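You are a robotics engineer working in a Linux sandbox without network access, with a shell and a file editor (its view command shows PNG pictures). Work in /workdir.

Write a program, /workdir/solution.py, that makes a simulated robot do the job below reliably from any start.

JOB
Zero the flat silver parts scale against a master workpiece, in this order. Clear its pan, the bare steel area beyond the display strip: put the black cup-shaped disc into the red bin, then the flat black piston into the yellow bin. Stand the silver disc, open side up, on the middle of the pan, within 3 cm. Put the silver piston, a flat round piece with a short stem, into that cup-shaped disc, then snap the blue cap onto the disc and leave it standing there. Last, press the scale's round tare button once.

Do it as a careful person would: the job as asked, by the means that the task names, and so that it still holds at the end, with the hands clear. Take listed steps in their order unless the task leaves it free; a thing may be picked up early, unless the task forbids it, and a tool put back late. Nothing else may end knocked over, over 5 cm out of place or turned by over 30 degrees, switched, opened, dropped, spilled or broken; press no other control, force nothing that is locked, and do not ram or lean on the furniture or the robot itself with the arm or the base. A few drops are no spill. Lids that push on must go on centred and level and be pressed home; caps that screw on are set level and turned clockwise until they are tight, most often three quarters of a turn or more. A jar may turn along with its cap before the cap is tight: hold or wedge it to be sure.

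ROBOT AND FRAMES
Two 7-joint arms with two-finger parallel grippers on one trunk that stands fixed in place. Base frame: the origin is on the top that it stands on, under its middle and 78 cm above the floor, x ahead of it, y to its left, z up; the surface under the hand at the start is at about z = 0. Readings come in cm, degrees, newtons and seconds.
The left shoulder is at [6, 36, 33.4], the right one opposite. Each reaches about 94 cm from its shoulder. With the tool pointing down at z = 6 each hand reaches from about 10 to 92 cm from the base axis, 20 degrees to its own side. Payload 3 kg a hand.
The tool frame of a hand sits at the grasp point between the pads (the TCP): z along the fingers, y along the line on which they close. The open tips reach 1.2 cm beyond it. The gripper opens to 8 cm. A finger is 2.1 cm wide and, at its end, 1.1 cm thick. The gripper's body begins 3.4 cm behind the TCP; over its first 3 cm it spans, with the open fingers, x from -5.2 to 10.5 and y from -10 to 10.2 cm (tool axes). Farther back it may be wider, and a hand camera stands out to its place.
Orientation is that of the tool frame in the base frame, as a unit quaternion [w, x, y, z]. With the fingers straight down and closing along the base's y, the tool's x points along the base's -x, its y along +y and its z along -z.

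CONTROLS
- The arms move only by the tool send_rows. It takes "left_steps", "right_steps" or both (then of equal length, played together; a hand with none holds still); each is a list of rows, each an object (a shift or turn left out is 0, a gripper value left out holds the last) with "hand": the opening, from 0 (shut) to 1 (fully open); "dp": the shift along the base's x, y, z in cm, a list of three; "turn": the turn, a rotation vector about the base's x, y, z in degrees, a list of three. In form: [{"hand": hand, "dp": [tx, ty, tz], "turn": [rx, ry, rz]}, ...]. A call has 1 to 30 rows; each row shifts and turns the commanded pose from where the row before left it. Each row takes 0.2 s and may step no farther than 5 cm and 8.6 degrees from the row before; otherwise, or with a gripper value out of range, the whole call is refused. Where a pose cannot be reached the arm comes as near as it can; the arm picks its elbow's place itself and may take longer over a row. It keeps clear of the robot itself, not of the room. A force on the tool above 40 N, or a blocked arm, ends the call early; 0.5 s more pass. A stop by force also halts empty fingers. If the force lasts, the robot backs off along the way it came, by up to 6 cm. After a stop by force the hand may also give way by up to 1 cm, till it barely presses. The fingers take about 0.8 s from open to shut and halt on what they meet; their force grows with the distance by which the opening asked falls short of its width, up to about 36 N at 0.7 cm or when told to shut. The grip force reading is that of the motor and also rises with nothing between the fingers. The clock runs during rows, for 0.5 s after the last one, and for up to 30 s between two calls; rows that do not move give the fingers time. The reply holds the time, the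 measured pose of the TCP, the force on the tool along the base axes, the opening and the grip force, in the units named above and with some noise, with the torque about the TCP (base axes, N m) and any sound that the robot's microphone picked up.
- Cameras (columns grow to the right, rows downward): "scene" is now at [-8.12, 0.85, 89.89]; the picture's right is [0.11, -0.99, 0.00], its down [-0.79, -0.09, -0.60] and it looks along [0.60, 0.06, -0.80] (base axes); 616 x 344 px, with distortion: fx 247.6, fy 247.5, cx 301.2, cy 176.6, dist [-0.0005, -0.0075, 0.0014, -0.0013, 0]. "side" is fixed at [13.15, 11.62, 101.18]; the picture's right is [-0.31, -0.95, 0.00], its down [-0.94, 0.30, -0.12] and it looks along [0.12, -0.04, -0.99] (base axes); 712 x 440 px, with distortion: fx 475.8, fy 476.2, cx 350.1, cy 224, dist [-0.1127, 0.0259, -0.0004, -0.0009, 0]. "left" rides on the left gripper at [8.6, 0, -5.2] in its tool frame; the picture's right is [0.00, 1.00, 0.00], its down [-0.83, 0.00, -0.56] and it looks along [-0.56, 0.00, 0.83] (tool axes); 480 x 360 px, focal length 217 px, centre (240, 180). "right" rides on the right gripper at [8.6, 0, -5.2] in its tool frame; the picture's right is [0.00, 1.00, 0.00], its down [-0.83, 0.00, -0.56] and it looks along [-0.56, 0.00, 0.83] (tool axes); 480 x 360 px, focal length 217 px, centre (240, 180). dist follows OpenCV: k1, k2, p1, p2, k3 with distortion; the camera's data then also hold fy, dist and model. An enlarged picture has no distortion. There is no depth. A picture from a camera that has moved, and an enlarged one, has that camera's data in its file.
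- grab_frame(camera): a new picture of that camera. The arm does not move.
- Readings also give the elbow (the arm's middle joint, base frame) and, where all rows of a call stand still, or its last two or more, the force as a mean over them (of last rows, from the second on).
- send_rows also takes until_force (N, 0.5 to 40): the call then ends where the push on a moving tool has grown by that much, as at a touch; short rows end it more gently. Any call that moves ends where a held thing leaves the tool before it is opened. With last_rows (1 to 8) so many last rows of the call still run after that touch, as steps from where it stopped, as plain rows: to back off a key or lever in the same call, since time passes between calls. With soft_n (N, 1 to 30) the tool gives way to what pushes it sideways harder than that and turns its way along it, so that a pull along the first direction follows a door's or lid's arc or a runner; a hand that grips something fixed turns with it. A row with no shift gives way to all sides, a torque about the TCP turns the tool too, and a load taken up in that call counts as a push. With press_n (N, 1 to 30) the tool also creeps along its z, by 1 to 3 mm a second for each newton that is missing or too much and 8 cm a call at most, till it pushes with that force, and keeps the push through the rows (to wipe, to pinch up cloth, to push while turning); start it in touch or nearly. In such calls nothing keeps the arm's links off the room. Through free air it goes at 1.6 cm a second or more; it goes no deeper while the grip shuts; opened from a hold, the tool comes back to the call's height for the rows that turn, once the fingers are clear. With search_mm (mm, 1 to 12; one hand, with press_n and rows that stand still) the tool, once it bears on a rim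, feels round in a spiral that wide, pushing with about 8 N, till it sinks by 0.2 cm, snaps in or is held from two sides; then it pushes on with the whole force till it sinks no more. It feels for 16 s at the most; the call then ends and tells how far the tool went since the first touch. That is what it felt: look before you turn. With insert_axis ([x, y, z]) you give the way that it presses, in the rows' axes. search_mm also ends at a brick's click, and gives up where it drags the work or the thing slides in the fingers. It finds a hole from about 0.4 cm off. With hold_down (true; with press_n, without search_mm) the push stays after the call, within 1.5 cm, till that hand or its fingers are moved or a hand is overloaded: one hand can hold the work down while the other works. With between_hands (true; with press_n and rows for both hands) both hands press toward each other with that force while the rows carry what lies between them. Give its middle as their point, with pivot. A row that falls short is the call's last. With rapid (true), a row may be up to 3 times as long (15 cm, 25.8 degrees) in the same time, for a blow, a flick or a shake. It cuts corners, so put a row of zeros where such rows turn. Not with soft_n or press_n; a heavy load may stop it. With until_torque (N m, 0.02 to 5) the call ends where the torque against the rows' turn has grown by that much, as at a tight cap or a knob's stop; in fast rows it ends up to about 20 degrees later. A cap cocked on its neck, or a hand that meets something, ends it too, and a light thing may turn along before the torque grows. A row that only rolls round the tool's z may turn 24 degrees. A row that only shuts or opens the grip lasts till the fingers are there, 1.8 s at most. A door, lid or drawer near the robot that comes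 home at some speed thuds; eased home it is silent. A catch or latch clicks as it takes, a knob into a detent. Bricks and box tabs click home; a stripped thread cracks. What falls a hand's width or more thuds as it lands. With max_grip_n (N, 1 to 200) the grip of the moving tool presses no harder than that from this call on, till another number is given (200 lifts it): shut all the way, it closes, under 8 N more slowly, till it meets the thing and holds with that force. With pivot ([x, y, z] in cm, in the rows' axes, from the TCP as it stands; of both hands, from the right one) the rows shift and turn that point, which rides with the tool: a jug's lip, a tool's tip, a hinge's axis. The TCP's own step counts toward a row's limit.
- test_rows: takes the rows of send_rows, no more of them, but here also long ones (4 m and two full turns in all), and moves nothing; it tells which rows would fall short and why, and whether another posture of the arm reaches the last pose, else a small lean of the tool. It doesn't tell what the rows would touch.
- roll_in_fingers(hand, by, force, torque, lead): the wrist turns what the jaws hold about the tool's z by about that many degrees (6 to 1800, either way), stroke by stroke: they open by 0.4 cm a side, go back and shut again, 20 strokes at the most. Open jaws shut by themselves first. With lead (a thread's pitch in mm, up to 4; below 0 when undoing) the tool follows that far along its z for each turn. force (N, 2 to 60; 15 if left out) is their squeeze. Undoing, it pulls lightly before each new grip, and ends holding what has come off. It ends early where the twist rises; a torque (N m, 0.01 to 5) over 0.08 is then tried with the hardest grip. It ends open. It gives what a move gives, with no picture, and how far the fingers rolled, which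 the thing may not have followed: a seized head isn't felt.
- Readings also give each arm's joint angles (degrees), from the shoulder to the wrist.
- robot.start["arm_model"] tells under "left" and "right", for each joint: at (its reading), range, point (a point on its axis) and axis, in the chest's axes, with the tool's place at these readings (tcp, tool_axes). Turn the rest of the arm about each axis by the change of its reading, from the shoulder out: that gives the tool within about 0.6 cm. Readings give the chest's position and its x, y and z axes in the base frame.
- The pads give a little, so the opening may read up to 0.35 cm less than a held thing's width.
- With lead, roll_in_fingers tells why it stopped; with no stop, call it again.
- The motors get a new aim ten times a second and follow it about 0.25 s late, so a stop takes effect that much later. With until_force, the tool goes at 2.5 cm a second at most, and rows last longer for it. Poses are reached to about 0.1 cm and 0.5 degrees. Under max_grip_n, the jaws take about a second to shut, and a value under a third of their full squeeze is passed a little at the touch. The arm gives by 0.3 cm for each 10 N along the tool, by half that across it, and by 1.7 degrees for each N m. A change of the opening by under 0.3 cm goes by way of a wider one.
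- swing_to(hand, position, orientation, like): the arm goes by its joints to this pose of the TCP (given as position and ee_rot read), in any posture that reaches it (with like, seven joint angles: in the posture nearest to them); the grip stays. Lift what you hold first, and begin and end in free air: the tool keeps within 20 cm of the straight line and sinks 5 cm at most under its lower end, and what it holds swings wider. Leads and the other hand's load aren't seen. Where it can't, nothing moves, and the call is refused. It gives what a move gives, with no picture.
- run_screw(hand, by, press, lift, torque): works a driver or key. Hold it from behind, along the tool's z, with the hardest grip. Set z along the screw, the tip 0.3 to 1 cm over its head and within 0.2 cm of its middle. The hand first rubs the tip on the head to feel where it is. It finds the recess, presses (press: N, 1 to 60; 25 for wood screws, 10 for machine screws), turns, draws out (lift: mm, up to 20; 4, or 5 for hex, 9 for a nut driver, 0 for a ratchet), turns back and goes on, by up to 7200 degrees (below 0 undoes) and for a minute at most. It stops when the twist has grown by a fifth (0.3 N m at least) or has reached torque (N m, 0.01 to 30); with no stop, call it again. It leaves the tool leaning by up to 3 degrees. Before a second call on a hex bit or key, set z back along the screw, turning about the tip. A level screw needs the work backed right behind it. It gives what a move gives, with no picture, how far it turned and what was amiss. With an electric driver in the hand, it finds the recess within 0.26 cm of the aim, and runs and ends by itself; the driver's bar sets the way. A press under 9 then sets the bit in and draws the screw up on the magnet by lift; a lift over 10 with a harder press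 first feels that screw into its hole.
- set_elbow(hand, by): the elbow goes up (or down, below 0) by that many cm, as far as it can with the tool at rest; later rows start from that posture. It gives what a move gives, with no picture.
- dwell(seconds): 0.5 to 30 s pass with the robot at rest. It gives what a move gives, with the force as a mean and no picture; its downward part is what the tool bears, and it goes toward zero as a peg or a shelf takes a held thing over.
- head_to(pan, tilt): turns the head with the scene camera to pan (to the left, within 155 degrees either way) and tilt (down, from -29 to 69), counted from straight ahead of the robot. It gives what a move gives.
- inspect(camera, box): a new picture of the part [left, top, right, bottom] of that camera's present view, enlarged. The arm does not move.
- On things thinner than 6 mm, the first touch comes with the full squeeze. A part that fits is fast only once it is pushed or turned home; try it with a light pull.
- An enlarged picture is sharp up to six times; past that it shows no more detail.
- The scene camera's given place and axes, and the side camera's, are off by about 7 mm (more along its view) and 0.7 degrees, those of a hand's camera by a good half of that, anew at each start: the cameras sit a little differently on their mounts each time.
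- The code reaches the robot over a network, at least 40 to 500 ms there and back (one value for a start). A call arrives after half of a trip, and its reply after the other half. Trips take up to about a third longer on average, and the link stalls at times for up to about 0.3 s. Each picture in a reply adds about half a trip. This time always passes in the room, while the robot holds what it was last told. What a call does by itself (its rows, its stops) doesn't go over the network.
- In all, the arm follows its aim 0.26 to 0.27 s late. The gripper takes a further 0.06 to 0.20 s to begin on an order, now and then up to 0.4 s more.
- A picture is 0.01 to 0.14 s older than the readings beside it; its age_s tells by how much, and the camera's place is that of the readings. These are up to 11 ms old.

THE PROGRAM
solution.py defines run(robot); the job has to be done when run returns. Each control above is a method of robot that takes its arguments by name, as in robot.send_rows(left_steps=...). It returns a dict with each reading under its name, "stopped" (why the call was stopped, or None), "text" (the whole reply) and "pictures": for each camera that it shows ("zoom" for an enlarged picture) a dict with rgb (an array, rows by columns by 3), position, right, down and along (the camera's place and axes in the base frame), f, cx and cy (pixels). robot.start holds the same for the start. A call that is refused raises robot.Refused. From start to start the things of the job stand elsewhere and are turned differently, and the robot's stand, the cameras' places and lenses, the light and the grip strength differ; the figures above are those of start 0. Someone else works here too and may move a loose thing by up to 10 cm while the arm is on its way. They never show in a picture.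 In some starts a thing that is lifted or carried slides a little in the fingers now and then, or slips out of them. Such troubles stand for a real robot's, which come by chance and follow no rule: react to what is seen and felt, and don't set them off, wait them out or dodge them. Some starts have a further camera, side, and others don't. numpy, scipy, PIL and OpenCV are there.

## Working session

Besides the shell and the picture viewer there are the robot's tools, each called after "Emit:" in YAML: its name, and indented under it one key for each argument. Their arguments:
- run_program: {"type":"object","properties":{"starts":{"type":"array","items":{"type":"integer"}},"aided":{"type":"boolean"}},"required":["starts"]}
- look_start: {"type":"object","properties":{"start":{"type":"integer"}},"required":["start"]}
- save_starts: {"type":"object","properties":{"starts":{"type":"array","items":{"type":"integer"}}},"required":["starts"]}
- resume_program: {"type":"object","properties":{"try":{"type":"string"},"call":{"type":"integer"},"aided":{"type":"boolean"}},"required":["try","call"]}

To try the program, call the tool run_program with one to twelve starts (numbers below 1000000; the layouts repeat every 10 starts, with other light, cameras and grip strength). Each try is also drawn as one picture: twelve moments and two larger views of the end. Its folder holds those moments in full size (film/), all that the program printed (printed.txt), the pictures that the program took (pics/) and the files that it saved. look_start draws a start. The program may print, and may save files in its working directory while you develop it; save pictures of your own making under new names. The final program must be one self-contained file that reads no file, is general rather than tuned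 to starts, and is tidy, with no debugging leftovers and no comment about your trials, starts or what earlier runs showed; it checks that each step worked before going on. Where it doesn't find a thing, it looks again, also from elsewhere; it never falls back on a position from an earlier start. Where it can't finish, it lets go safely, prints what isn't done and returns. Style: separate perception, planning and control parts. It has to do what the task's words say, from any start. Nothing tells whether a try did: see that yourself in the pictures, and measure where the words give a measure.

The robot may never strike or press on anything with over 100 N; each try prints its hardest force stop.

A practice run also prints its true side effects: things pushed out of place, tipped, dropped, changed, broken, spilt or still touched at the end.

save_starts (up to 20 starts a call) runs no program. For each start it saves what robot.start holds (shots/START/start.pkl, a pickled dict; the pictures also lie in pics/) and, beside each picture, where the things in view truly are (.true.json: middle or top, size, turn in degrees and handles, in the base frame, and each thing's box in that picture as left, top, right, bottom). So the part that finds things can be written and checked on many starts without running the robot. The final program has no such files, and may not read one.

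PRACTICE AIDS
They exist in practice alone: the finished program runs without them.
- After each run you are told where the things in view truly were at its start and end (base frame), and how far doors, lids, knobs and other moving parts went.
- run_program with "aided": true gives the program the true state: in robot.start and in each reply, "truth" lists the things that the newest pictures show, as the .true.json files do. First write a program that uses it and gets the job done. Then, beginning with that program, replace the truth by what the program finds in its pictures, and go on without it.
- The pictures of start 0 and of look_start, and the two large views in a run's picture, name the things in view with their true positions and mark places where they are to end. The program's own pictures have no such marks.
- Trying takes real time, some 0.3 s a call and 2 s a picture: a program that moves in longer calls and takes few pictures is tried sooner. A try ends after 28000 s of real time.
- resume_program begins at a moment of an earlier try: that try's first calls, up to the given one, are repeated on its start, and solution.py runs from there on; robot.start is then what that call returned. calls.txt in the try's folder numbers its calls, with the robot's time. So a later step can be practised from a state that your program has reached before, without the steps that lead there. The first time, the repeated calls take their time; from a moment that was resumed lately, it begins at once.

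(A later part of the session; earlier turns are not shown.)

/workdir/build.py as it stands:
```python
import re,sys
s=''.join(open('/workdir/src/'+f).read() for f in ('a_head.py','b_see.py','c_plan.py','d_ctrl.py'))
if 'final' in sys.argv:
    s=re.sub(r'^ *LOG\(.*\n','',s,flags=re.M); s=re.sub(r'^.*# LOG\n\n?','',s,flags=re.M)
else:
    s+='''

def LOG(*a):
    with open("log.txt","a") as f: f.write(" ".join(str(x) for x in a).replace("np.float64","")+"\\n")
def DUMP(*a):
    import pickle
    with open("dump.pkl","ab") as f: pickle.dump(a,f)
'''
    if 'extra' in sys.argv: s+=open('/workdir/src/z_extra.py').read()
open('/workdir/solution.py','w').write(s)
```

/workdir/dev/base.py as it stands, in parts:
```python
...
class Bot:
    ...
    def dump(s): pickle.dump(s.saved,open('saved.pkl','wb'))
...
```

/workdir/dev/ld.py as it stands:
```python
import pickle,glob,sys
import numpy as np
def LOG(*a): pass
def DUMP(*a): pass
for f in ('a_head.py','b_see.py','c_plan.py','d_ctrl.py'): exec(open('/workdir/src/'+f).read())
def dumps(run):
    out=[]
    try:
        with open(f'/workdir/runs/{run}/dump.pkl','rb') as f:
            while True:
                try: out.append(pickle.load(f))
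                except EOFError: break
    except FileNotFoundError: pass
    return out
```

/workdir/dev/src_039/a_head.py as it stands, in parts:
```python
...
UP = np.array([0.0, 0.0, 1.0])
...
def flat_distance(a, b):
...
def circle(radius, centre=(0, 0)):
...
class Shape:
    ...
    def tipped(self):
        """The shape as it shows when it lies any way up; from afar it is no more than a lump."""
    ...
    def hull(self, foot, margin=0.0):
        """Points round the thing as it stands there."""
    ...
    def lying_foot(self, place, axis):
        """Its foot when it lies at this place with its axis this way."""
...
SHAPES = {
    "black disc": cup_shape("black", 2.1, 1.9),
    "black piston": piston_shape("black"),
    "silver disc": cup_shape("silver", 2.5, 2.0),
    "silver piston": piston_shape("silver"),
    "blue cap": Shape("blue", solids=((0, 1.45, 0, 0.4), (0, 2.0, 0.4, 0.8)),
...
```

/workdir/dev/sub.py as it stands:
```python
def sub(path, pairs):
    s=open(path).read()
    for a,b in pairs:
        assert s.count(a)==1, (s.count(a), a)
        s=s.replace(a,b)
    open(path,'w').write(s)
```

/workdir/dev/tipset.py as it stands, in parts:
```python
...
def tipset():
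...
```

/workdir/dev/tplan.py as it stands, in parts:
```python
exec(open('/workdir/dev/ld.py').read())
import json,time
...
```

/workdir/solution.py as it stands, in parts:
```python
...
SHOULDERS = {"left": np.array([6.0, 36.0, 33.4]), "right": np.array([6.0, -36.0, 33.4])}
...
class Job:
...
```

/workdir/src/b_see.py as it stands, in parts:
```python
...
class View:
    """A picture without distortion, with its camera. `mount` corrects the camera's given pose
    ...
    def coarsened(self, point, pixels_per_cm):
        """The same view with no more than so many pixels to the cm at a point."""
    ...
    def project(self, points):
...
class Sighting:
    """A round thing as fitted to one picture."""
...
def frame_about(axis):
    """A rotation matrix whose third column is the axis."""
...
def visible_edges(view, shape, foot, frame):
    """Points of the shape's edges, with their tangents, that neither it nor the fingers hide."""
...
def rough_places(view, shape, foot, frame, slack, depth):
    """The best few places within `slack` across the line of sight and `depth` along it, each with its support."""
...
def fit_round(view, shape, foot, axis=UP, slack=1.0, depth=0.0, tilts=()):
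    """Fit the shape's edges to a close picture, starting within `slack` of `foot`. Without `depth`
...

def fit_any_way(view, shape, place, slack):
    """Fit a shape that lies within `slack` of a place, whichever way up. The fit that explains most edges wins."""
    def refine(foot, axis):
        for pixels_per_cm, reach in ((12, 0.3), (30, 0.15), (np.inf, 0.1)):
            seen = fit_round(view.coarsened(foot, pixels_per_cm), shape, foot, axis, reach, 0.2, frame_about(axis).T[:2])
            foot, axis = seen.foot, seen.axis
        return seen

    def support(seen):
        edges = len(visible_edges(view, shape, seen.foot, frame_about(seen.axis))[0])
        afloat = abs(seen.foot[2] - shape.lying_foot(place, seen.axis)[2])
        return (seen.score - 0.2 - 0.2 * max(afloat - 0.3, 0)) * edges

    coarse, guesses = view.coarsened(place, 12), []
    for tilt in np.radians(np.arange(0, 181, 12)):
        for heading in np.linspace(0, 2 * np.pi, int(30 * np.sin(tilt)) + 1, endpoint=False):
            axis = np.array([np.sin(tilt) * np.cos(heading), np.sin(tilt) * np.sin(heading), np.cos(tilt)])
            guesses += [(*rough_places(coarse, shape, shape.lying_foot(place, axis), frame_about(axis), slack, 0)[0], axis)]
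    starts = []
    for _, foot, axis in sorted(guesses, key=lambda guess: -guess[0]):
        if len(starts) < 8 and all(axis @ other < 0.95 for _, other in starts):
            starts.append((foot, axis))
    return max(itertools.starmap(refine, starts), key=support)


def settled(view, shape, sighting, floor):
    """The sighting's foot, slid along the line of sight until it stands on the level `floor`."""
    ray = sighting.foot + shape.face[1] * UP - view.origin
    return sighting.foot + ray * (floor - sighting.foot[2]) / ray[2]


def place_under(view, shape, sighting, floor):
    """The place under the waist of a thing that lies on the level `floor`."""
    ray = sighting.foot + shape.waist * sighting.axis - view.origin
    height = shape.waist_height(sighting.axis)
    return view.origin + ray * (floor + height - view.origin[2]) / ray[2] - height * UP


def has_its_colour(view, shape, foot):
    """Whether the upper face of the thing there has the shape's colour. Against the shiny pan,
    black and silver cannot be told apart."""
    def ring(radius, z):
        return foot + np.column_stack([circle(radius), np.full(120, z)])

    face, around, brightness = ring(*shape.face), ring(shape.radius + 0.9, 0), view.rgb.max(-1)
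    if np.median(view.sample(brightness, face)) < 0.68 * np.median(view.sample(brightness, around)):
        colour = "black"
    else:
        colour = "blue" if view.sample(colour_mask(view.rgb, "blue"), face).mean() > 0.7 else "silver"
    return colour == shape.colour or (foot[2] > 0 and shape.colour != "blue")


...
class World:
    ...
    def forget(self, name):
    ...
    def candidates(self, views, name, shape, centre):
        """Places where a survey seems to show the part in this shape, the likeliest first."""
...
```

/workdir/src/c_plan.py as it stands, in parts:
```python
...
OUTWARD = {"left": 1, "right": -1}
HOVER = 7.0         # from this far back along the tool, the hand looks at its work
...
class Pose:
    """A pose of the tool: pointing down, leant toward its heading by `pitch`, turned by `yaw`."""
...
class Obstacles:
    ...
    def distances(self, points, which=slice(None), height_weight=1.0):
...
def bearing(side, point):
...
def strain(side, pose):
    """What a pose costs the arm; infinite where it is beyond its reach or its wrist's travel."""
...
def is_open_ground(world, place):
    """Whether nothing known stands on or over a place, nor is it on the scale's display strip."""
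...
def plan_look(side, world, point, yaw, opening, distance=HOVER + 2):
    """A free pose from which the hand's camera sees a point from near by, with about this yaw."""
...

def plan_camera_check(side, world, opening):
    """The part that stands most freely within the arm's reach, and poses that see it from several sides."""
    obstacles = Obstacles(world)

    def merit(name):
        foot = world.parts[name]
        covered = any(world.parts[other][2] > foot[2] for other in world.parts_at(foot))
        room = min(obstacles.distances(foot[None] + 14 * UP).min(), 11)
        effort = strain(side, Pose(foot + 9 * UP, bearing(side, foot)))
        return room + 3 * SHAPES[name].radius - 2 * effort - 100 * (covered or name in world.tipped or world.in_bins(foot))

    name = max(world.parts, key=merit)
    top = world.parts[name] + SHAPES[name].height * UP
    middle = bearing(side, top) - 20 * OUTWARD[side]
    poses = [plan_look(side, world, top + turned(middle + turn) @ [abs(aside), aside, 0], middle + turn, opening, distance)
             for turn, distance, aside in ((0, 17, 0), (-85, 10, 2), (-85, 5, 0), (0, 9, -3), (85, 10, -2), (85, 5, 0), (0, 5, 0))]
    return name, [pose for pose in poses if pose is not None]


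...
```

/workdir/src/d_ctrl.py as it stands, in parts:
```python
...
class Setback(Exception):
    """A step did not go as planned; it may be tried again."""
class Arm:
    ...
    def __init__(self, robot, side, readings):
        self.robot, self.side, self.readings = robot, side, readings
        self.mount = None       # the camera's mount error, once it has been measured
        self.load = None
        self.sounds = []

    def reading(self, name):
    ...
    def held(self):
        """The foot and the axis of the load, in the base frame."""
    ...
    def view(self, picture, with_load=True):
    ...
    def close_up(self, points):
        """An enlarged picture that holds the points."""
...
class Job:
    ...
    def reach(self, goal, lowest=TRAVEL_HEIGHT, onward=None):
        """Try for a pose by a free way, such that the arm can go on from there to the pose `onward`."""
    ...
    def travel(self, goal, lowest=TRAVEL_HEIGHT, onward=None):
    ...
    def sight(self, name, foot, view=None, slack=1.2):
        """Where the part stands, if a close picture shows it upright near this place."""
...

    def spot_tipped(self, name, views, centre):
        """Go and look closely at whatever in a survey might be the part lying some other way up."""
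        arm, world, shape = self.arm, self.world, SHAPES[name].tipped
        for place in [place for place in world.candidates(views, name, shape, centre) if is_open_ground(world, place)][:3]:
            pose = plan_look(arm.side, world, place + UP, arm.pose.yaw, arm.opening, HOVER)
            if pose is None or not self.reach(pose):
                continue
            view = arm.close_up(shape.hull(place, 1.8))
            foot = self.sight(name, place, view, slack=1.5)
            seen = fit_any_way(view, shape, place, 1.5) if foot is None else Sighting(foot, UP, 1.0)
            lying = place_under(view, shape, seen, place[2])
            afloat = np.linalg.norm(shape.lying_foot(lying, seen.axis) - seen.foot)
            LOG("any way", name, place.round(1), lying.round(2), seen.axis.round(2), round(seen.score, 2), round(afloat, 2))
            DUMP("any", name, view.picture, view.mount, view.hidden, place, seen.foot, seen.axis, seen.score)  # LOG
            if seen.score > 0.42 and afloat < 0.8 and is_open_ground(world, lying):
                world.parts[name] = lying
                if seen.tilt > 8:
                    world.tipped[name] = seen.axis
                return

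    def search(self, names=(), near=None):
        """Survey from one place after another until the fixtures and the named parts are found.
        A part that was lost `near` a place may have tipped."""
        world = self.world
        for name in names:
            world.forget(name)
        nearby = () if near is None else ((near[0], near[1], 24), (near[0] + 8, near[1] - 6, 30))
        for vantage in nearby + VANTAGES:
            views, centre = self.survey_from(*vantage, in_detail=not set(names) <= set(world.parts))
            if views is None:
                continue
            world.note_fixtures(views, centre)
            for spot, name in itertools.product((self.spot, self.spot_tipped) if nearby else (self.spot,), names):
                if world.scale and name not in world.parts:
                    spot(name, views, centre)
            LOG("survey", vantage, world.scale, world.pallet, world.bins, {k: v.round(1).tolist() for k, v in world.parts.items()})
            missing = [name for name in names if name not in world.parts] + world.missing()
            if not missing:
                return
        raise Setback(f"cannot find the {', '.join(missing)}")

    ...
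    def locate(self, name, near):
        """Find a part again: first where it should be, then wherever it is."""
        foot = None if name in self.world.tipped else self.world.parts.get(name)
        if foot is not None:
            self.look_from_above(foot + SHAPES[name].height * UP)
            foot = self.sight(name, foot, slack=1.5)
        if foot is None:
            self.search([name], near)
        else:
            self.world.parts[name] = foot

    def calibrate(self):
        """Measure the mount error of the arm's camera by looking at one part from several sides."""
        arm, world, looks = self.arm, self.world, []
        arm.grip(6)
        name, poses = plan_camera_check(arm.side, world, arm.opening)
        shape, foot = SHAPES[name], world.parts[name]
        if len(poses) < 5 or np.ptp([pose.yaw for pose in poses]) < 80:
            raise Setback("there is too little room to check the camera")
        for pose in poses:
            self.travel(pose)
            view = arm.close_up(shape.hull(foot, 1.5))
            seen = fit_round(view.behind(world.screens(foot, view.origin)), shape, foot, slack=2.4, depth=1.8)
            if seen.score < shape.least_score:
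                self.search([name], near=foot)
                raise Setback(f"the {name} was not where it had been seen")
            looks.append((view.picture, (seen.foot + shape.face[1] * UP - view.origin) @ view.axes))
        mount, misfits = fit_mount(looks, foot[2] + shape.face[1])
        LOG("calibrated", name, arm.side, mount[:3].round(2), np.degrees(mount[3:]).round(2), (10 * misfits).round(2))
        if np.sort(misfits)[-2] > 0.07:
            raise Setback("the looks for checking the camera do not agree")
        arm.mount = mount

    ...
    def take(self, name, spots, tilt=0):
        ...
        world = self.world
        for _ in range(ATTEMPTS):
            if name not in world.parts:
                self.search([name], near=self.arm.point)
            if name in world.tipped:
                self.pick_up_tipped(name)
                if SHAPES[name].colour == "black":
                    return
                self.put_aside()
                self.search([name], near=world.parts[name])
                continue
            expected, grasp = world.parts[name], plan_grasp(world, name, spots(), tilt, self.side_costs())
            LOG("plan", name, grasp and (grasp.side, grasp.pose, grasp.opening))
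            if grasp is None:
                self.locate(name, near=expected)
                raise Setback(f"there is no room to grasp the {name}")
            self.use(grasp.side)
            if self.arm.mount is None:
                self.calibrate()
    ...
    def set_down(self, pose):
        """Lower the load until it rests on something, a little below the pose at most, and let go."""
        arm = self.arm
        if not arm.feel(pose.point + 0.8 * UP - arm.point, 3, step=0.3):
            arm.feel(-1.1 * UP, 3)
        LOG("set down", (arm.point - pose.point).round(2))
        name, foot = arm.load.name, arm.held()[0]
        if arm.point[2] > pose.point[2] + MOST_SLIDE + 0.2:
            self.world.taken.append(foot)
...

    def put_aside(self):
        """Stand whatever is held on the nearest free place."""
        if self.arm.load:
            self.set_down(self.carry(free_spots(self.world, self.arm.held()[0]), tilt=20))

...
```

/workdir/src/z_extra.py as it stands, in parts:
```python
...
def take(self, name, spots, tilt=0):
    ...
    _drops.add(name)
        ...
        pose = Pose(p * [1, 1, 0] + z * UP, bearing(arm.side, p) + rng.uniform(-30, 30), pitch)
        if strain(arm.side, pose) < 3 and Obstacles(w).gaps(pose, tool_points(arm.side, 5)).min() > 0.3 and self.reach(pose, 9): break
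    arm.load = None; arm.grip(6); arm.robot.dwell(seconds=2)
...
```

```bash
cd /workdir; for r in 10 17 19; do echo == $r; grep "^DROP\|^any\|^plan tipped\|^gripped\|^set down\|^SETBACK\|^TEXT\|^no way\|^UNW" runs/040_start$r/log.txt | sed 's/array//g; s/Pose(point=//; s/\([0-9]\.[0-9][0-9]\)[0-9]*/\1/g' | cut -c1-165 | awk '/^any|^plan tipped|TEXT|no way|SETBACK [^d]/{print; n=2; next} n>0{print; n--}' | head -42; done
```

```text
== 10
any way black disc [38.2 16.4  1.8] [36.4 15.6  1.8] [0.77 0.01 0.63] 0.31 1.43
any way black disc [30.7 -0.   0. ] [30.98  0.32  0.  ] [-0.   -0.5   0.87] 0.7 0.04
plan tipped black disc ('right', ([30.97,  0.31,  1.90]), yaw=(89.95), pitch=0), 0)
gripped black disc 3.91 [ 0.14 -0.03  0.09]
set down [0.04 0.06 0.08]
any way black piston [70.  -7.4  0. ] [70.6 -5.8 -0. ] [ 0.26 -0.3   0.92] 0.13 0.13
any way black piston [72.4  0.3  0. ] [73.85 -0.1  -0.  ] [0.04 1.   0.01] 0.38 0.58
any way black piston [ 74.6 -11.6   0. ] [ 74.28 -11.01   0.  ] [ 0.56  0.6  -0.57] 0.12 0.72
gripped black piston 0.69 [ 0.1  -0.09  0.01]
set down [-0.02  0.12 -0.  ]
any way silver disc [22.3 25.   0. ] [22.53 24.48  0.  ] [-0.26 -0.97  0.  ] 0.42 0.04
any way silver disc [ 54.8 -19.6   0. ] [ 54.18 -19.89   0.  ] [-0.03 -1.    0.06] 0.47 0.25
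plan tipped silver disc ('left', ([ 54.19, -19.39,   2.47]), yaw=(-91.81), pitch=0), 50)
gripped silver disc 0.22 [ 0.08  0.08 -0.03]
SETBACK the fingers did not get hold of the silver disc [ 54.2  -19.41   9.45] 402.8
any way silver disc [38.5  3.   1.8] [39.71  5.65  1.8 ] [-0.79  0.   -0.61] 0.59 0.4
plan tipped silver disc ('left', ([39.71,  5.64,  4.14]), yaw=(-180.30), pitch=-20), 50)
gripped silver disc 0.01 [0.17 0.16 0.04]
SETBACK the fingers did not get hold of the silver disc [37.16  5.68 10.63] 445.2
any way silver disc [ 49.  -22.9   0. ] [ 49.09 -22.88  -0.  ] [0.04 0.99 0.14] 0.42 0.27
any way silver disc [53.7 50.6  0. ] [54.44 49.02  0.  ] [-0.87 -0.18 -0.45] 0.19 0.47
any way silver disc [22.8 24.1  0. ] [22.25 24.04  0.  ] [-0.27 -0.96  0.06] 0.54 0.75
plan tipped silver disc ('right', ([22.19, 23.84,  2.41]), yaw=(74.55), pitch=30), -30)
gripped silver disc 3.86 [-0.07  0.01  0.09]
set down [-0.08  0.04  0.63]
any way silver disc [22.2 25.9  0. ] [21.94 25.81 -0.  ] [-0.  0. -1.] 0.54 0.02
plan tipped silver disc ('right', ([22.33 , 25.88,  1.95]), yaw=(10.0), pitch=-30), 50)
gripped silver disc 3.91 [0.18 0.07 0.09]
set down [ 0.01 -0.01  0.4 ]
no way ([19.84, 22.26,  5.57]), yaw=(89.97), pitch=(30.03)) Pose(point=([19.98, 23.49, 24.        ]), yaw=0, pitch=-15)
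no way ([28.06, 17.45, 30.29]), yaw=(0.03), pitch=(-15.21)) Pose(point=([19.78, 23.59,  8.        ]), yaw=(0.0), pitch=0)
any way silver disc [20.1 23.4  0. ] [19.28 23.24  0.  ] [-0.09  1.    0.  ] 0.46 0.01
plan tipped silver disc ('right', ([19.28, 23.23 ,  2.00]), yaw=(95.21), pitch=0), 50)
no way ([21.89, 22.71,  8.  ]), yaw=(-19.82), pitch=(-14.86)) Pose(point=([19.28, 23.23 ,  9.00]), yaw=(95.21), pitch=0)
SETBACK the right hand did not get to its place [21.89 22.71  8.  ] 640.6
any way silver disc [18.3 23.1  0. ] [19.27 23.26  0.  ] [-0.09  1.    0.  ] 0.56 0.07
plan tipped silver disc ('right', ([19.26, 23.26,  2.00]), yaw=(95.11), pitch=10), 50)
gripped silver disc 3.86 [-0.11  0.05 -0.12]
set down [-0.02  0.01  0.07]
any way silver disc [18.4 23.8  0. ] [19.23 23.75  0.  ] [0.   1.   0.01] 0.58 0.03
plan tipped silver disc ('right', ([19.22, 23.25,  1.92]), yaw=(89.88), pitch=10), 50)
gripped silver disc 3.87 [ 0.02 -0.05 -0.1 ]
== 17
TEXT stopped in row 1 (right hand): the force on the tool passed its limit at 40 N (the readings are from after the stop); the commanded pose is now the measured one
DROP black disc [([37.8, -12.3, 1.1], 180)]
SETBACK dropped [38.37 -7.4  14.05] 86.1
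any way black disc [ 37.8 -12.4   0. ] [ 37.71 -12.3   -0.  ] [-0.01  0.   -1.  ] 0.68 0.08
plan tipped black disc ('right', ([ 37.70, -12.29,   1.87]), yaw=(80.0), pitch=0), 0)
gripped black disc 3.93 [-0.09 -0.1  -0.06]
set down [0.02 0.05 0.04]
any way black piston [ 38.1 -11.    0. ] [ 38.13 -10.77   0.  ] [-0.6  -0.09  0.8 ] 0.52 0.33
plan tipped black piston ('right', ([ 38.06, -10.77,   1.90]), yaw=(8.81), pitch=5), 5)
gripped black piston 2.79 [-0.06 -0.09  0.01]
set down [ 0.19 -0.01 -0.27]
TEXT stopped in row 12 (right hand): the held thing left the tool; the commanded pose is now the measured one [] [34.01 11.25  9.  ] 0.85
SETBACK the silver disc slipped out of the fingers [34.01 11.25  9.  ] 274.4
gripped silver disc 3.86 [-0.02  0.09 -0.03]
set down [-0.05 -0.02  0.02]
any way silver piston [39.4 11.   0. ] [39.28 10.93 -0.  ] [ 0.02  0.68 -0.74] 0.71 0.04
plan tipped silver piston ('right', ([39.29, 11.32,  1.88]), yaw=(88.48), pitch=-30), 50)
gripped silver piston 2.65 [ 0.06 -0.02  0.01]
set down [ 0.01 -0.    0.12]
any way silver piston [39.4  7.3  1.8] [39.48  7.31  1.8 ] [ 0.12  0.67 -0.73] 0.72 0.09
plan tipped silver piston ('right', ([39.55,  7.70,  3.68  ]), yaw=(79.53), pitch=-30), 50)
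gripped silver piston 2.68 [0.08 0.11 0.  ]
set down [0.   0.03 0.27]
any way silver piston [39.3  7.7  1.8] [39.23  7.8   1.8 ] [-0.02  0.69 -0.72] 0.61 0.27
plan tipped silver piston ('right', ([39.22,  8.20,  3.69]), yaw=(91.28), pitch=-30), 50)
gripped silver piston 2.64 [-0.    0.17  0.09]
set down [0.06 0.03 0.38]
any way silver piston [32.7  6.5  1.8] [32.83  6.57  1.8 ] [-0.56  0.39 -0.74] 0.55 0.05
plan tipped silver piston ('right', ([32.50 ,  6.79,  3.68]), yaw=(145.20), pitch=-30), 50)
gripped silver piston 2.71 [ 0.09 -0.12  0.04]
set down [ 0.07 -0.1   0.46]
any way silver piston [34.5  7.4  1.8] [34.44  7.74  1.8 ] [-0.17  0.66 -0.73] 0.62 0.0
plan tipped silver piston ('right', ([34.33 ,  8.12,  3.68]), yaw=(104.23), pitch=-30), 50)
gripped silver piston 2.69 [0.05 0.19 0.1 ]
set down [0.   0.03 0.37]
== 19
any way silver disc [26.7  2.8  0. ] [27.12  2.52  0.  ] [-0.08 -1.    0.05] 0.58 0.03
plan tipped silver disc ('left', ([27.11,  2.51,  2.06]), yaw=(-94.46), pitch=-30), 50)
gripped silver disc 3.87 [ 0.08 -0.13  0.01]
set down [ 0.02 -0.1   0.49]
any way silver disc [24.8  6.2  0. ] [24.28  5.86  0.  ] [ 0.03  0.01 -1.  ] 0.61 0.13
plan tipped silver disc ('left', ([24.48,  5.51,  1.99]), yaw=(-60.0), pitch=-30), 50)
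gripped silver disc 3.91 [0.07 0.1  0.16]
set down [ 0.03 -0.02  0.09]
any way silver disc [23.5  6.8  0. ] [23.03  7.42  0.  ] [-0.9  -0.44 -0.  ] 0.41 0.1
any way silver disc [23.6  6.7  0. ] [23.04  7.44 -0.  ] [-0.9  -0.44 -0.  ] 0.41 0.11
any way silver disc [ 54.3 -10.7   0. ] [55.18 -8.9  -0.  ] [0.02 0.99 0.14] 0.43 0.86
any way silver disc [24.2 47.3  0. ] [24.17 46.92  0.  ] [ 0.13  0.02 -0.99] 0.64 1.5
any way silver disc [23.6  6.5  0. ] [23.03  7.44  0.  ] [-0.9  -0.44 -0.  ] 0.43 0.1
plan tipped silver disc ('right', ([23.03,  7.43,  2.00]), yaw=(206.19), pitch=-20), 50)
gripped silver disc 3.95 [ 0.03 -0.1   0.14]
set down [-0.04 -0.09  0.79]
any way silver piston [26.   3.1  0. ] [26.02  2.89  0.  ] [-0.01 -0.03 -1.  ] 0.67 0.08
plan tipped silver piston ('right', ([26.02,  3.28,  1.95]), yaw=(90.0), pitch=-30), 50)
gripped silver piston 2.68 [0.14 0.09 0.04]
set down [0.01 0.02 0.03]
any way silver piston [29.   5.6  0. ] [29.03  5.54 -0.  ] [-0.66  0.07  0.74] 0.63 0.03
plan tipped silver piston ('right', ([29.02,  5.54,  1.97]), yaw=(173.69), pitch=0), 42)
gripped silver piston 2.68 [-0.04  0.11  0.28]
set down [0.01 0.05 0.13]
SETBACK could not get at the silver piston [28.83  6.9  24.  ] 757.0
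SETBACK could not get at the silver piston [29.11  6.96 24.05] 838.0
SETBACK could not get at the silver piston [28.89  6.77 24.12] 918.9
SETBACK could not get at the silver piston [29.05  6.57 23.82] 999.6
SETBACK could not get at the silver piston [29.09  6.62 23.61] 1080.3
```

```bash
cd /workdir; grep -v "^J\|^follow\|^scale\|^survey" runs/040_start19/log.txt | tail -9 | cut -c1-170; grep -n "force" runs/040_start17/calls.txt | grep -v until | head -3 | cut -c1-200; grep -B3 -A2 "passed its limit" runs/040_start17/log.txt | cut -c1-150; cat > /tmp/t7.py <<'E'
exec(open('/workdir/dev/ld.py').read())
ims=[]
for r in (10,17,19):
    for d in dumps(f'040_start{r}'):
        if d[0]!='any': continue
        _,name,picture,mount,hidden,place,foot,axis,score=d
        v=View(picture,mount,hidden); sh=SHAPES[name].tipped; fr=frame_about(axis)
        pts,_=visible_edges(v,sh,foot,fr); n=len(pts)
        a=v.rgb.copy()
        for p in v.project(foot+pts@fr.T): cv2.circle(a,tuple(int(x) for x in p),1,(255,0,0),-1)
        a=cv2.resize(a,(200,150),interpolation=cv2.INTER_AREA)
        cv2.putText(a,f"{len(ims)} {name[:8]} {score:.2f} {n} {(score-0.2)*n:.0f}",(2,12),0,0.42,(255,255,0),1); ims.append(a)
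while len(ims)%7: ims.append(ims[0]*0)
cv2.imwrite('/tmp/any.png',np.vstack([np.hstack(ims[i:i+7]) for i in range(0,len(ims),7)])[...,::-1])
E
python /tmp/t7.py
```

```text
sight silver piston [28.97  6.62  0.  ] -> [28.72  7.18 -0.14] 0.2
sight silver piston [28.97  6.52  0.  ] -> [29.03  6.6  -0.3 ] 0.44
plan silver piston ('right', Pose(point=array([28.9602702 ,  6.59688183,  2.05694717]), yaw=(60.0), pitch=(-5.0)), 2.6)
sight silver piston [28.96  6.6   0.  ] -> [28.67  7.24 -0.26] 0.2
sight silver piston [29.06  6.5   0.  ] -> [29.05  6.6  -0.35] 0.43
plan silver piston ('right', Pose(point=array([28.96606923,  6.59679844,  2.05694717]), yaw=(60.0), pitch=(-5.0)), 2.6)
sight silver piston [28.97  6.6   0.  ] -> [28.65  7.19 -0.15] 0.2
sight silver piston [28.97  6.6   0.  ] -> [29.03  6.63 -0.33] 0.44
SETBACK could not get at the silver piston [29.09  6.62 23.61] 1080.3
gripped black disc 3.88 [0.04 0.04 0.  ]
J right [52, 18, -15, 153, -33, -1, 53] [38.5, -7.4, 5.5]
J right [52, 18, -15, 153, -33, -1, 53] [38.5, -7.4, 5.4]
TEXT stopped in row 1 (right hand): the force on the tool passed its limit at 40 N (the readings are from after the stop); the commanded pose is now t
J right [44, 0, -4, 157, -19, 13, 40] [38.4, -7.4, 14.0]
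DROP black disc [([37.8, -12.3, 1.1], 180)]
```

View /tmp/any.png

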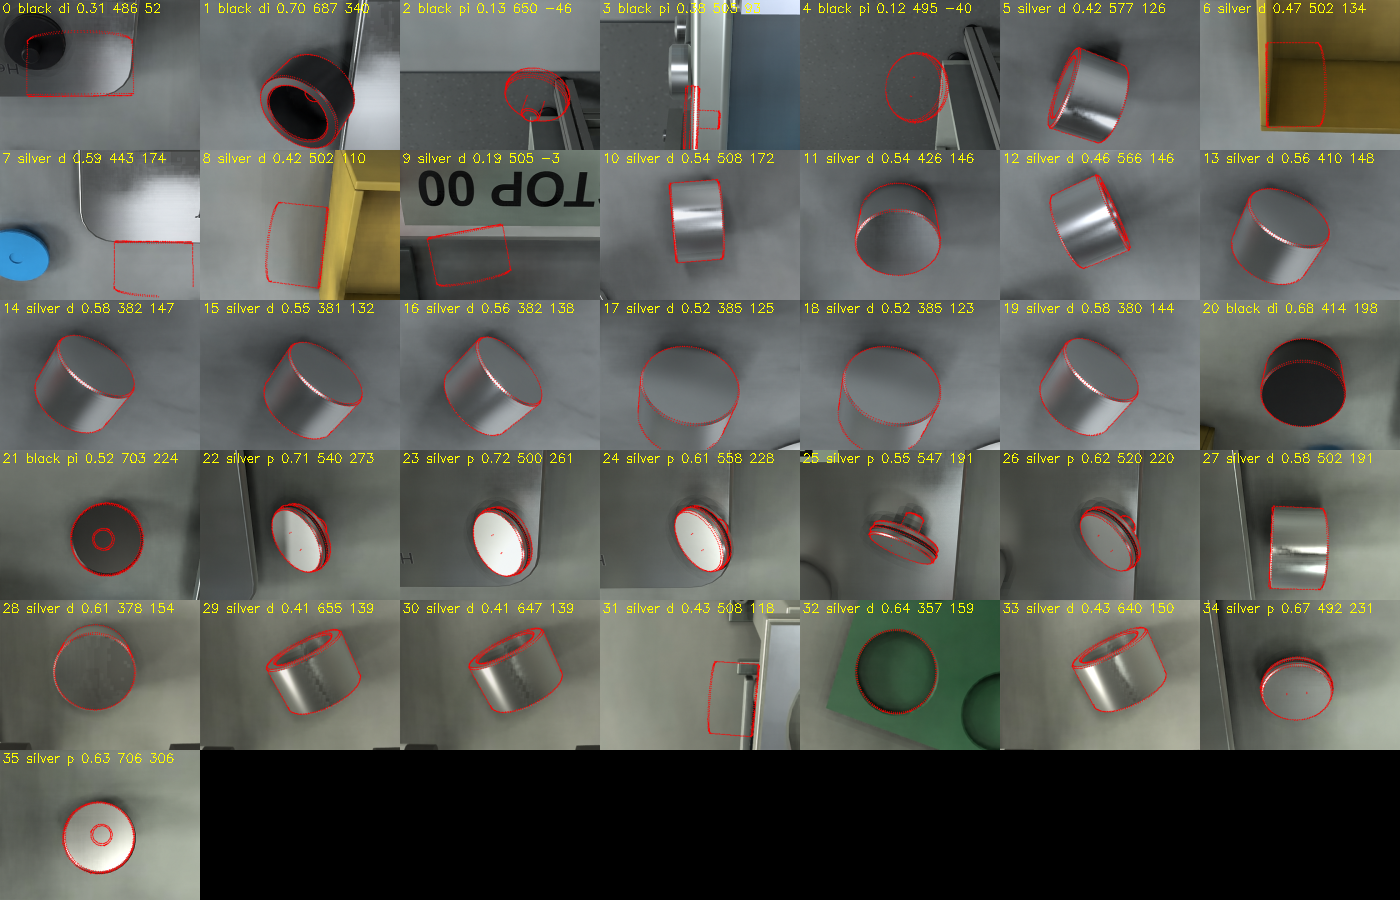

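```bash
cd /workdir; cat > /tmp/e7.py <<'E'
exec(open('/workdir/dev/sub.py').read())
s=open('/workdir/src/b_see.py').read()
a=s.index('def fit_any_way'); b=s.index('def settled')
s=s[:a]+'''def rough_poses(view, shape, place, slack):
    """The best few unlike guesses, as (foot, axis), at how a shape lies within `slack` of a place."""
    coarse, guesses, unlike = view.coarsened(place, 12), [], []
    for tilt in np.radians(np.arange(0, 181, 12)):
        for heading in np.linspace(0, 2 * np.pi, int(30 * np.sin(tilt)) + 1, endpoint=False):
            axis = np.array([np.sin(tilt) * np.cos(heading), np.sin(tilt) * np.sin(heading), np.cos(tilt)])
            support, foot = rough_places(coarse, shape, shape.lying_foot(place, axis), frame_about(axis), slack, 0)[0]
            guesses.append((support, foot, axis))
    for _, foot, axis in sorted(guesses, key=lambda guess: -guess[0]):
        if len(unlike) < 6 and all(axis @ other < 0.95 for _, other in unlike):
            unlike.append((foot, axis))
    return unlike


def fit_any_way(views, shape, place, slack):
    """Fit a shape that lies near a place, whichever way up, so that it explains most edges in all the views.
    The sighting's foot is the place under its waist, and its score that of the view that shows it least."""
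    def fit(view, pixels_per_cm, place, axis):
        foot, tilts = shape.lying_foot(place, axis), frame_about(axis).T[:2]
        seen = fit_round(view.coarsened(foot, pixels_per_cm), shape, foot, axis, slack=0.3, tilts=tilts)
        return replace(seen, foot=np.r_[(seen.foot + shape.waist * seen.axis)[:2], place[2]])

    def edges(view, seen):
        return len(visible_edges(view, shape, shape.lying_foot(seen.foot, seen.axis), frame_about(seen.axis))[0])

    results = []
    for first in views:
        for foot, axis in rough_poses(first, shape, place, slack):
            seen = Sighting(np.r_[(foot + shape.waist * axis)[:2], place[2]], axis, 0.0)
            for pixels_per_cm in (12, 20, 30):
                seen = fit(first, pixels_per_cm, seen.foot, seen.axis)
            fits = [fit(view, 30, seen.foot, seen.axis) for view in views]
            support = sum((each.score - 0.2) * edges(view, each) for view, each in zip(views, fits))
            results.append((support, replace(seen, score=min(each.score for each in fits))))
    return max(results, key=lambda result: result[0])[1]


'''+s[b:]
a=s.index('def place_under'); b=s.index('def has_its_colour')
s=s[:a]+s[b:]
open('/workdir/src/b_see.py','w').write(s)
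E
python /tmp/e7.py; cat > /tmp/t2.py <<'E'
exec(open('/workdir/dev/tipset.py').read())
import time
S=tipset(); rng=np.random.default_rng(0)
for k,s in enumerate(S):
    sh=SHAPES[s['name']].tipped; c=np.array(s['t']['centre']); place=np.r_[c[:2]+rng.uniform(-.7,.7,2),0]
    if k%2!=int(sys.argv[1]): continue
    place[2]=1.8*(k==4)
    t0=time.time(); seen=fit_any_way([s['near'],s['far']],sh,place,1.5)
    mid=sh.lying_foot(seen.foot,seen.axis)+seen.axis*sh.height/2
    print(k,s['name'],'true',s['t']['tilt'],'fit',round(seen.tilt),'err',(mid-c).round(1),round(seen.score,2),round(time.time()-t0,1))
E
OMP_NUM_THREADS=1 python /tmp/t2.py 0 > /tmp/near.txt 2>&1 & OMP_NUM_THREADS=1 python /tmp/t2.py 1 > /tmp/far.txt 2>&1; wait; sort -n /tmp/near.txt /tmp/far.txt
```

```text
0 black disc true 90 fit 90 err [-0.1  0.1  0. ] 0.6 4.7
1 black piston true 64 fit 63 err [-0.1  0.   0. ] 0.55 3.9
2 silver disc true 90 fit 86 err [-0.1 -0.1  0.1] 0.55 4.1
3 black disc true 31 fit 30 err [ 0. -0.  0.] 0.6 3.9
4 black piston true 0 fit 3 err [-0.  -0.1  0. ] 0.6 4.1
5 silver disc true 180 fit 179 err [ 0.  -0.1 -0. ] 0.6 4.0
6 silver piston true 0 fit 2 err [-0.  -0.2  0. ] 0.56 4.5
7 blue cap true 26 fit 27 err [ 0.1 -0.1  0. ] 0.72 3.7
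8 black disc true 180 fit 178 err [0.1 0.  0. ] 0.73 4.0
9 black piston true 136 fit 136 err [-0.   0.1  0.1] 0.57 3.9
10 silver disc true 90 fit 90 err [0.1 0.  0. ] 0.47 4.1
11 silver piston true 0 fit 2 err [ 0. -0.  0.] 0.54 4.3
12 blue cap true 0 fit 1 err [0. 0. 0.] 0.72 4.5
13 black disc true 30 fit 30 err [-0.1  0.1  0. ] 0.68 4.0
14 black piston true 137 fit 143 err [-0.2  0.   0.1] 0.5 3.9
15 silver disc true 90 fit 90 err [-0.1 -0.   0. ] 0.43 4.2
16 silver piston true 180 fit 177 err [-0.1 -0.  -0. ] 0.64 4.0
17 blue cap true 0 fit 1 err [-0.1  0.   0. ] 0.72 4.7
18 black disc true 180 fit 177 err [ 0.  -0.   0.1] 0.73 4.2
19 black piston true 0 fit 19 err [-0.7 -0.1  0.4] 0.55 4.2
20 silver disc true 90 fit 89 err [ 0. -0.  0.] 0.58 4.2
21 silver piston true 45 fit 45 err [ 0.  -0.1  0.1] 0.56 3.9
22 blue cap true 40 fit 40 err [ 0.1  0.  -0. ] 0.77 3.7
```

```bash
cd /workdir; cat > /tmp/e8.py <<'E'
exec(open('/workdir/dev/sub.py').read())
s=open('/workdir/src/d_ctrl.py').read()
a=s.index('    def spot_tipped'); b=s.index('    def search(')
s=s[:a]+'''    def examine(self, name, place):
        """Look closely, from two sides, whether the part stands or lies near this place, and note it if so."""
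        arm, world, shape, views = self.arm, self.world, SHAPES[name].tipped, []
        world.forget(name)
        for turn in (25, -65):
            yaw = bearing(arm.side, place) + turn * OUTWARD[arm.side]
            pose = plan_look(arm.side, world, place + UP, yaw, arm.opening, HOVER)
            if pose is None or not self.reach(pose):
                return
            views.append(arm.close_up(shape.hull(place, 1.8)))
        feet = [self.sight(name, place, view, slack=1.5) for view in views]
        if all(foot is not None for foot in feet):
            world.parts[name] = np.mean(feet, axis=0)
            return
        seen = fit_any_way(views, shape, place, slack=1.5)
        LOG("any way", name, place.round(1), seen.foot.round(2), seen.axis.round(2), round(seen.score, 2))
        DUMP("any", name, [(view.picture, view.mount, view.hidden) for view in views], place, seen.foot, seen.axis, seen.score)  # LOG
        if seen.score > 0.37 and is_open_ground(world, seen.foot):
            world.parts[name] = seen.foot
            if seen.tilt > 8:
                world.tipped[name] = seen.axis

    def spot_tipped(self, name, views, centre):
        """Examine whatever in a survey might be the part lying some other way up."""
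        lumps = self.world.candidates(views, name, SHAPES[name].tipped, centre)
        for place in [place for place in lumps if is_open_ground(self.world, place)][:3]:
            if name not in self.world.parts:
                self.examine(name, place)

'''+s[b:]
open('/workdir/src/d_ctrl.py','w').write(s)
sub('/workdir/src/d_ctrl.py',[
('''                self.put_aside()
                self.search([name], near=world.parts[name])
''','''                self.put_aside(tilt=0)
                self.examine(name, world.parts[name])
'''),
('''            if foot is None:
                self.search([name], near=expected)
                continue
''','''            if foot is None:
                self.search([name], near=expected)
                if flat_distance(world.parts[name], expected) < 1 and name not in world.tipped:
                    self.examine(name, expected)
                continue
'''),
('''    def put_aside(self):''','''    def put_aside(self, tilt=20):'''),
('''self.arm.held()[0]), tilt=20))''','''self.arm.held()[0]), tilt=tilt))'''),
('''        LOG("set down", (arm.point - pose.point).round(2))''','''        LOG("set down", (arm.point - pose.point).round(2), pose)'''),
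('''        name, poses = plan_camera_check(arm.side, world, arm.opening)
        shape, foot = SHAPES[name], world.parts[name]
        if len(poses) < 5 or np.ptp([pose.yaw for pose in poses]) < 80:
            raise Setback("there is too little room to check the camera")
        for pose in poses:
            self.travel(pose)
            view''','''        name, poses = plan_camera_check(arm.side, world, arm.opening, arm.targets_tried)
        shape, foot, yaws = SHAPES[name], world.parts[name], []
        arm.targets_tried.append(name)
        for pose in filter(self.reach, poses):
            view'''),
('''            looks.append((view.picture, (seen.foot + shape.face[1] * UP - view.origin) @ view.axes))
''','''            looks.append((view.picture, (seen.foot + shape.face[1] * UP - view.origin) @ view.axes))
            yaws.append(pose.yaw)
        if len(looks) < 5 or np.ptp(yaws) < 80:
            raise Setback("there is too little room to check the camera")
'''),
('''        self.load = None
        self.sounds = []
''','''        self.targets_tried = []     # the parts on which it was tried to measure it
        self.load = None
        self.sounds = []
'''),
])
sub('/workdir/src/c_plan.py',[
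('''def plan_camera_check(side, world, opening):
    """The part that stands most freely within the arm's reach, and poses that see it from several sides."""''',
'''def plan_camera_check(side, world, opening, tried):
    """The part that stands most freely within the arm's reach, best one not yet tried,
    and poses that see it from several sides."""'''),
('''        room = min(obstacles.distances(foot[None] + 14 * UP).min(), 11)
        effort = strain(side, Pose(foot + 9 * UP, bearing(side, foot)))
''','''        room = min(obstacles.distances(foot[None] + 14 * UP).min(), foot[0] - 3, 11)
        effort = strain(side, Pose(foot + 9 * UP, bearing(side, foot))) + 3 * tried.count(name)
'''),
])
E
python /tmp/e8.py; grep -n "plan_camera_check" dev/*.py | head; python build.py; python -c "import solution"; grep -n "survey\|SETB" runs/040_start15/log.txt | head -4 | cut -c1-50; sed -n 28,50p runs/040_start15/calls.txt | tr '\n' ';'
```

```text
dev/final_028.py:888:def plan_camera_check(side, world, opening):
dev/final_028.py:1250:        name, poses = plan_camera_check(arm.side, world, arm.opening)
dev/tplan.py:27:    t0=time.time(); cur='right'; out=[plan_camera_check('right',w,6)[0]]
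11:survey (31, 0, 28) (26.6,-2.0,0) None {'red': (
14:survey (53, 4, 36) (26.6,-2.0,0) (54.8,5.5,0) {
27:survey ((14.11088592255727), (10.91986597052726
28:SETBACK the silver disc was not where it had be
28 37.4 s send_rows;29 37.4 s inspect;30 38.2 s test_rows;31 43.0 s send_rows;32 43.1 s inspect;33 43.5 s test_rows;34 48.4 s send_rows;35 48.4 s inspect;36 48.9 s test_rows;37 51.5 s send_rows;38 51.6 s inspect;39 52.1 s test_rows;40 57.1 s send_rows;41 57.2 s inspect;42 57.7 s test_rows;43 64.3 s send_rows;44 65.9 s send_rows;45 66.0 s grab_frame;46 66.1 s inspect;47 66.2 s inspect;48 66.3 s inspect;49 66.5 s inspect;50 67.4 s inspect;
```

```bash
cd /workdir; sed -i "s/plan_camera_check('right',w,6)/plan_camera_check('right',w,6,[])/" dev/tplan.py; cp -r src dev/src_041
```

```text
(no output)
```

Emit:
resume_program:
  try: "040_start15"
  call: 44

```text
start 15: the program crashed; ended at 74 s after 11 calls; force stops 0; side effects: none; picture: runs/041_start15/film.png
truly, at the start (base frame, cm): disc middle [31.8, -8.2, 2.9], turned 38.0 degrees; rejects bin middle [29.0, 24.2, 2.5], turned -152.0 degrees; piston middle [26.2, 0.4, 2.6], turned -75.0 degrees; pistons bin middle [37.3, -34.8, 2.5], turned -7.0 degrees; disc middle [13.9, 10.1, 1.3], turned 53.0 degrees; parts scale pan top [28.3, -2.8, 1.8], turned -90.0 degrees; piston middle [39.3, 8.5, 0.8], turned 19.0 degrees; parts scale tare button middle [20.3, -8.0, 1.9], slid to -0.0 (shut 0.0, open 0.2); disc middle [51.4, 11.1, 16.1], turned 0.0 degrees; pallet plate middle [54.5, 4.8, 13.0], turned 0.0 degrees; cap middle [37.0, -14.9, 0.4], turned 0.0 degrees; emergency stop middle [44.0, 39.9, 8.1], slid to 0.0 (shut 0.0, open 0.8); conveyor stop button middle [38.2, 39.9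, 6.0], slid to -0.0 (shut 0.0, open 0.4); conveyor start button middle [38.2, 43.8, 6.0], slid to -0.0 (shut 0.0, open 0.4); parts scale middle [26.5, -2.8, 0.9], turned -90.0 degrees; belt speed dial middle [39.1, 48.5, 6.4], turned to 0.0 degrees (shut -45.0, open 45.0)
truly, at the end (base frame, cm): disc middle [31.8, -8.2, 2.9], turned 38.0 degrees; rejects bin middle [29.0, 24.2, 2.5], turned -152.0 degrees; piston middle [26.2, 0.4, 2.6], turned -75.0 degrees; pistons bin middle [37.3, -34.8, 2.5], turned -7.0 degrees; disc middle [7.1, 12.6, 1.3], turned 57.0 degrees; parts scale pan top [28.3, -2.8, 1.8], turned -90.0 degrees; piston middle [39.3, 8.5, 0.8], turned 19.0 degrees; parts scale tare button middle [20.3, -8.0, 1.9], slid to -0.0 (shut 0.0, open 0.2); disc middle [51.4, 11.1, 16.1], turned 0.0 degrees; parts scale middle [26.5, -2.8, 0.9], turned -90.0 degrees; pallet plate middle [54.5, 4.8, 13.0], turned 0.0 degrees; pallet gate middle [42.1, 65.0, 13.5], slid to 0.0 (shut 0.0, open 2.4); cap middle [37.0, -14.9, 0.4], turned 0.0 degrees; destination switch middle [39.3, 55.3, 6.4], turned to -45.0 degrees (shut -45.0, open 45.0); belt speed dial middle [39.1, 48.5, 6.4], turned to 0.0 degrees (shut -45.0, open 45.0); main switch middle [44.6, 55.3, 6.4], turned to 90.0 degrees (shut 0.0, open 90.0)
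truly, parts that move: parts scale tare button slides from 0 (shut) to 2 (open) mm: -0 at the start, -0 to -0 on the way, -0 at the end; emergency stop slides from 0 (shut) to 8 (open) mm: 0 at the start, 0 to 0 on the way, 0 at the end; conveyor stop button slides from 0 (shut) to 4 (open) mm: -0 at the start, -0 to -0 on the way, -0 at the end; conveyor start button slides from 0 (shut) to 4 (open) mm: -0 at the start, -0 to -0 on the way, -0 at the end; belt speed dial turns from -45 (shut) to 45 (open) degrees: 0 at the start, 0 to 0 on the way, 0 at the end; pallet gate slides from 0 (shut) to 24 (open) mm: 0 at the start, 0 to 0 on the way, 0 at the end; destination switch turns from -45 (shut) to 45 (open) degrees: -45 at the start, -45 to -45 on the way, -45 at the end; main switch turns from 0 (shut) to 90 (open) degrees: 90 at the start, 90 to 90 on the way, 90 at the end
Traceback (most recent call last):
  File "solution.py", line 1871, in run
    Job(robot).run()
    ~~~~~~~~~~~~~~^^
  File "solution.py", line 1865, in run
    undone = [text for text, _ in itertools.dropwhile(lambda step: self.attempt(step[1]), steps)]
                                  ~~~~~~~~~~~~~~~~~~~^^^^^^^^^^^^^^^^^^^^^^^^^^^^^^^^^^^^^^^^^^^
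  File "solution.py", line 1865, in <lambda>
    undone = [text for text, _ in itertools.dropwhile(lambda step: self.attempt(step[1]), steps)]
                                                                   ~~~~~~~~~~~~^^^^^^^^^
  File "solution.py", line 1837, in attempt
    step()
    ~~~~^^
  File "solution.py", line 1652, in look_round
    self.search(["blue cap", "black disc", "black piston", "silver disc", "silver piston"])
    ~~~~~~~~~~~^^^^^^^^^^^^^^^^^^^^^^^^^^^^^^^^^^^^^^^^^^^^^^^^^^^^^^^^^^^^^^^^^^^^^^^^^^^^
  File "solution.py", line 1412, in search
    spot(name, views, centre)
    ~~~~^^^^^^^^^^^^^^^^^^^^^
  File "solution.py", line 1363, in spot
    view = self.arm.close_up(shape.hull(foot, 1.2))
  File "solution.py", line 1271, in close_up
    lens = self.robot.start["pictures"][self.side]
           ~~~~~~~~~~~~~~~~~~~~~~~~~~~~^^^^^^^^^^^
KeyError: 'right'
```

```bash
cd /workdir; python - <<'E'
s=open('build.py').read()
s=s.replace('''pickle.dump(a,f)
''','''pickle.dump(a,f)
def run(robot):
    for side in SHOULDERS:
        if side not in robot.start["pictures"]: robot.start["pictures"][side]=robot.grab_frame(camera=side)["pictures"][side]
    Job(robot).run()
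''')
open('build.py','w').write(s)
E
python build.py; wc -l solution.py
```

```text
1882 solution.py
```

Emit:
resume_program:
  try: "040_start15"
  call: 44

```text
start 15: the program ran to its end; ended at 455 s after 242 calls; force stops 0; side effects: none; picture: runs/042_start15/film.png
truly, at the start (base frame, cm): disc middle [31.8, -8.2, 2.9], turned 38.0 degrees; rejects bin middle [29.0, 24.2, 2.5], turned -152.0 degrees; piston middle [26.2, 0.4, 2.6], turned -75.0 degrees; pistons bin middle [37.3, -34.8, 2.5], turned -7.0 degrees; disc middle [13.9, 10.1, 1.3], turned 53.0 degrees; parts scale pan top [28.3, -2.8, 1.8], turned -90.0 degrees; piston middle [39.3, 8.5, 0.8], turned 19.0 degrees; parts scale tare button middle [20.3, -8.0, 1.9], slid to -0.0 (shut 0.0, open 0.2); disc middle [51.4, 11.1, 16.1], turned 0.0 degrees; pallet plate middle [54.5, 4.8, 13.0], turned 0.0 degrees; cap middle [37.0, -14.9, 0.4], turned 0.0 degrees; emergency stop middle [44.0, 39.9, 8.1], slid to 0.0 (shut 0.0, open 0.8); conveyor stop button middle [38.2, 39.9, 6.0], slid to -0.0 (shut 0.0, open 0.4); conveyor start button middle [38.2, 43.8, 6.0], slid to -0.0 (shut 0.0, open 0.4); parts scale middle [26.5, -2.8, 0.9], turned -90.0 degrees; belt speed dial middle [39.1, 48.5, 6.4], turned to 0.0 degrees (shut -45.0, open 45.0)
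truly, at the end (base frame, cm): disc middle [29.3, 25.0, 1.4], turned 88.0 degrees; rejects bin middle [29.0, 24.2, 2.5], turned -152.0 degrees; piston middle [37.4, -35.0, 1.1], turned -85.0 degrees; pistons bin middle [37.3, -34.9, 2.5], turned -7.0 degrees; disc middle [28.1, -2.5, 3.1], turned 57.0 degrees; parts scale pan top [28.3, -2.8, 1.8], turned -90.0 degrees; piston middle [28.2, -2.5, 3.1], turned 22.0 degrees; parts scale tare button middle [20.3, -8.0, 1.9], slid to -0.0 (shut 0.0, open 0.2); pallet gate middle [42.1, 65.0, 13.5], slid to 0.0 (shut 0.0, open 2.4); destination switch middle [39.3, 55.3, 6.4], turned to -45.0 degrees (shut -45.0, open 45.0); belt speed dial middle [39.1, 48.5, 6.4], turned to 0.0 degrees (shut -45.0, open 45.0); main switch middle [44.6, 55.3, 6.4], turned to 90.0 degrees (shut 0.0, open 90.0); conveyor start button middle [38.2, 43.8, 6.0], slid to -0.0 (shut 0.0, open 0.4); emergency stop middle [44.0, 39.9, 8.1], slid to 0.0 (shut 0.0, open 0.8); conveyor stop button middle [38.2, 39.9, 6.0], slid to -0.0 (shut 0.0, open 0.4); disc tray middle [21.5, 55.0, 0.8], turned 0.0 degrees
truly, parts that move: parts scale tare button slides from 0 (shut) to 2 (open) mm: -0 at the start, -0 to -0 on the way, -0 at the end; emergency stop slides from 0 (shut) to 8 (open) mm: 0 at the start, 0 to 0 on the way, 0 at the end; conveyor stop button slides from 0 (shut) to 4 (open) mm: -0 at the start, -0 to -0 on the way, -0 at the end; conveyor start button slides from 0 (shut) to 4 (open) mm: -0 at the start, -0 to -0 on the way, -0 at the end; belt speed dial turns from -45 (shut) to 45 (open) degrees: 0 at the start, 0 to 0 on the way, 0 at the end; pallet gate slides from 0 (shut) to 24 (open) mm: 0 at the start, 0 to 0 on the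 way, 0 at the end; press lever turns from 0 (shut) to 90 (open) degrees: -0 at the start, -0 to -0 on the way, -0 at the end; destination switch turns from -45 (shut) to 45 (open) degrees: -45 at the start, -45 to -45 on the way, -45 at the end
Done.
```

```bash
cd /workdir; sed -i 's/Obstacles(w).gaps(pose, tool_points(arm.side, 5)).min() > 0.3/Obstacles(w).gaps(pose, tool_points(arm.side, 6, arm.load)).min() > 0.5/' dev/z_tip.py; cp dev/z_tip.py src/z_extra.py; python build.py extra; cat > dev/tiplog.sh <<'E'
#!/bin/bash
grep "^DROP\|^any\|^plan tipped\|^gripped\|^set down\|^SETBACK\|^TEXT\|^no way\|^UNW" runs/$1/log.txt | sed 's/array//g; s/Pose(point=//g; s/\([0-9]\.[0-9]\)[0-9]*/\1/g; s/  */ /g' | cut -c1-140 | awk '/^any|^plan tipped|TEXT|no way|SETBACK [^d]|^DROP.*[1-9]0?\)/{print; n=2; next} n>0{print; n--}' | head -${2:-40}
E
chmod +x dev/tiplog.sh
```

```text
(no output)
```

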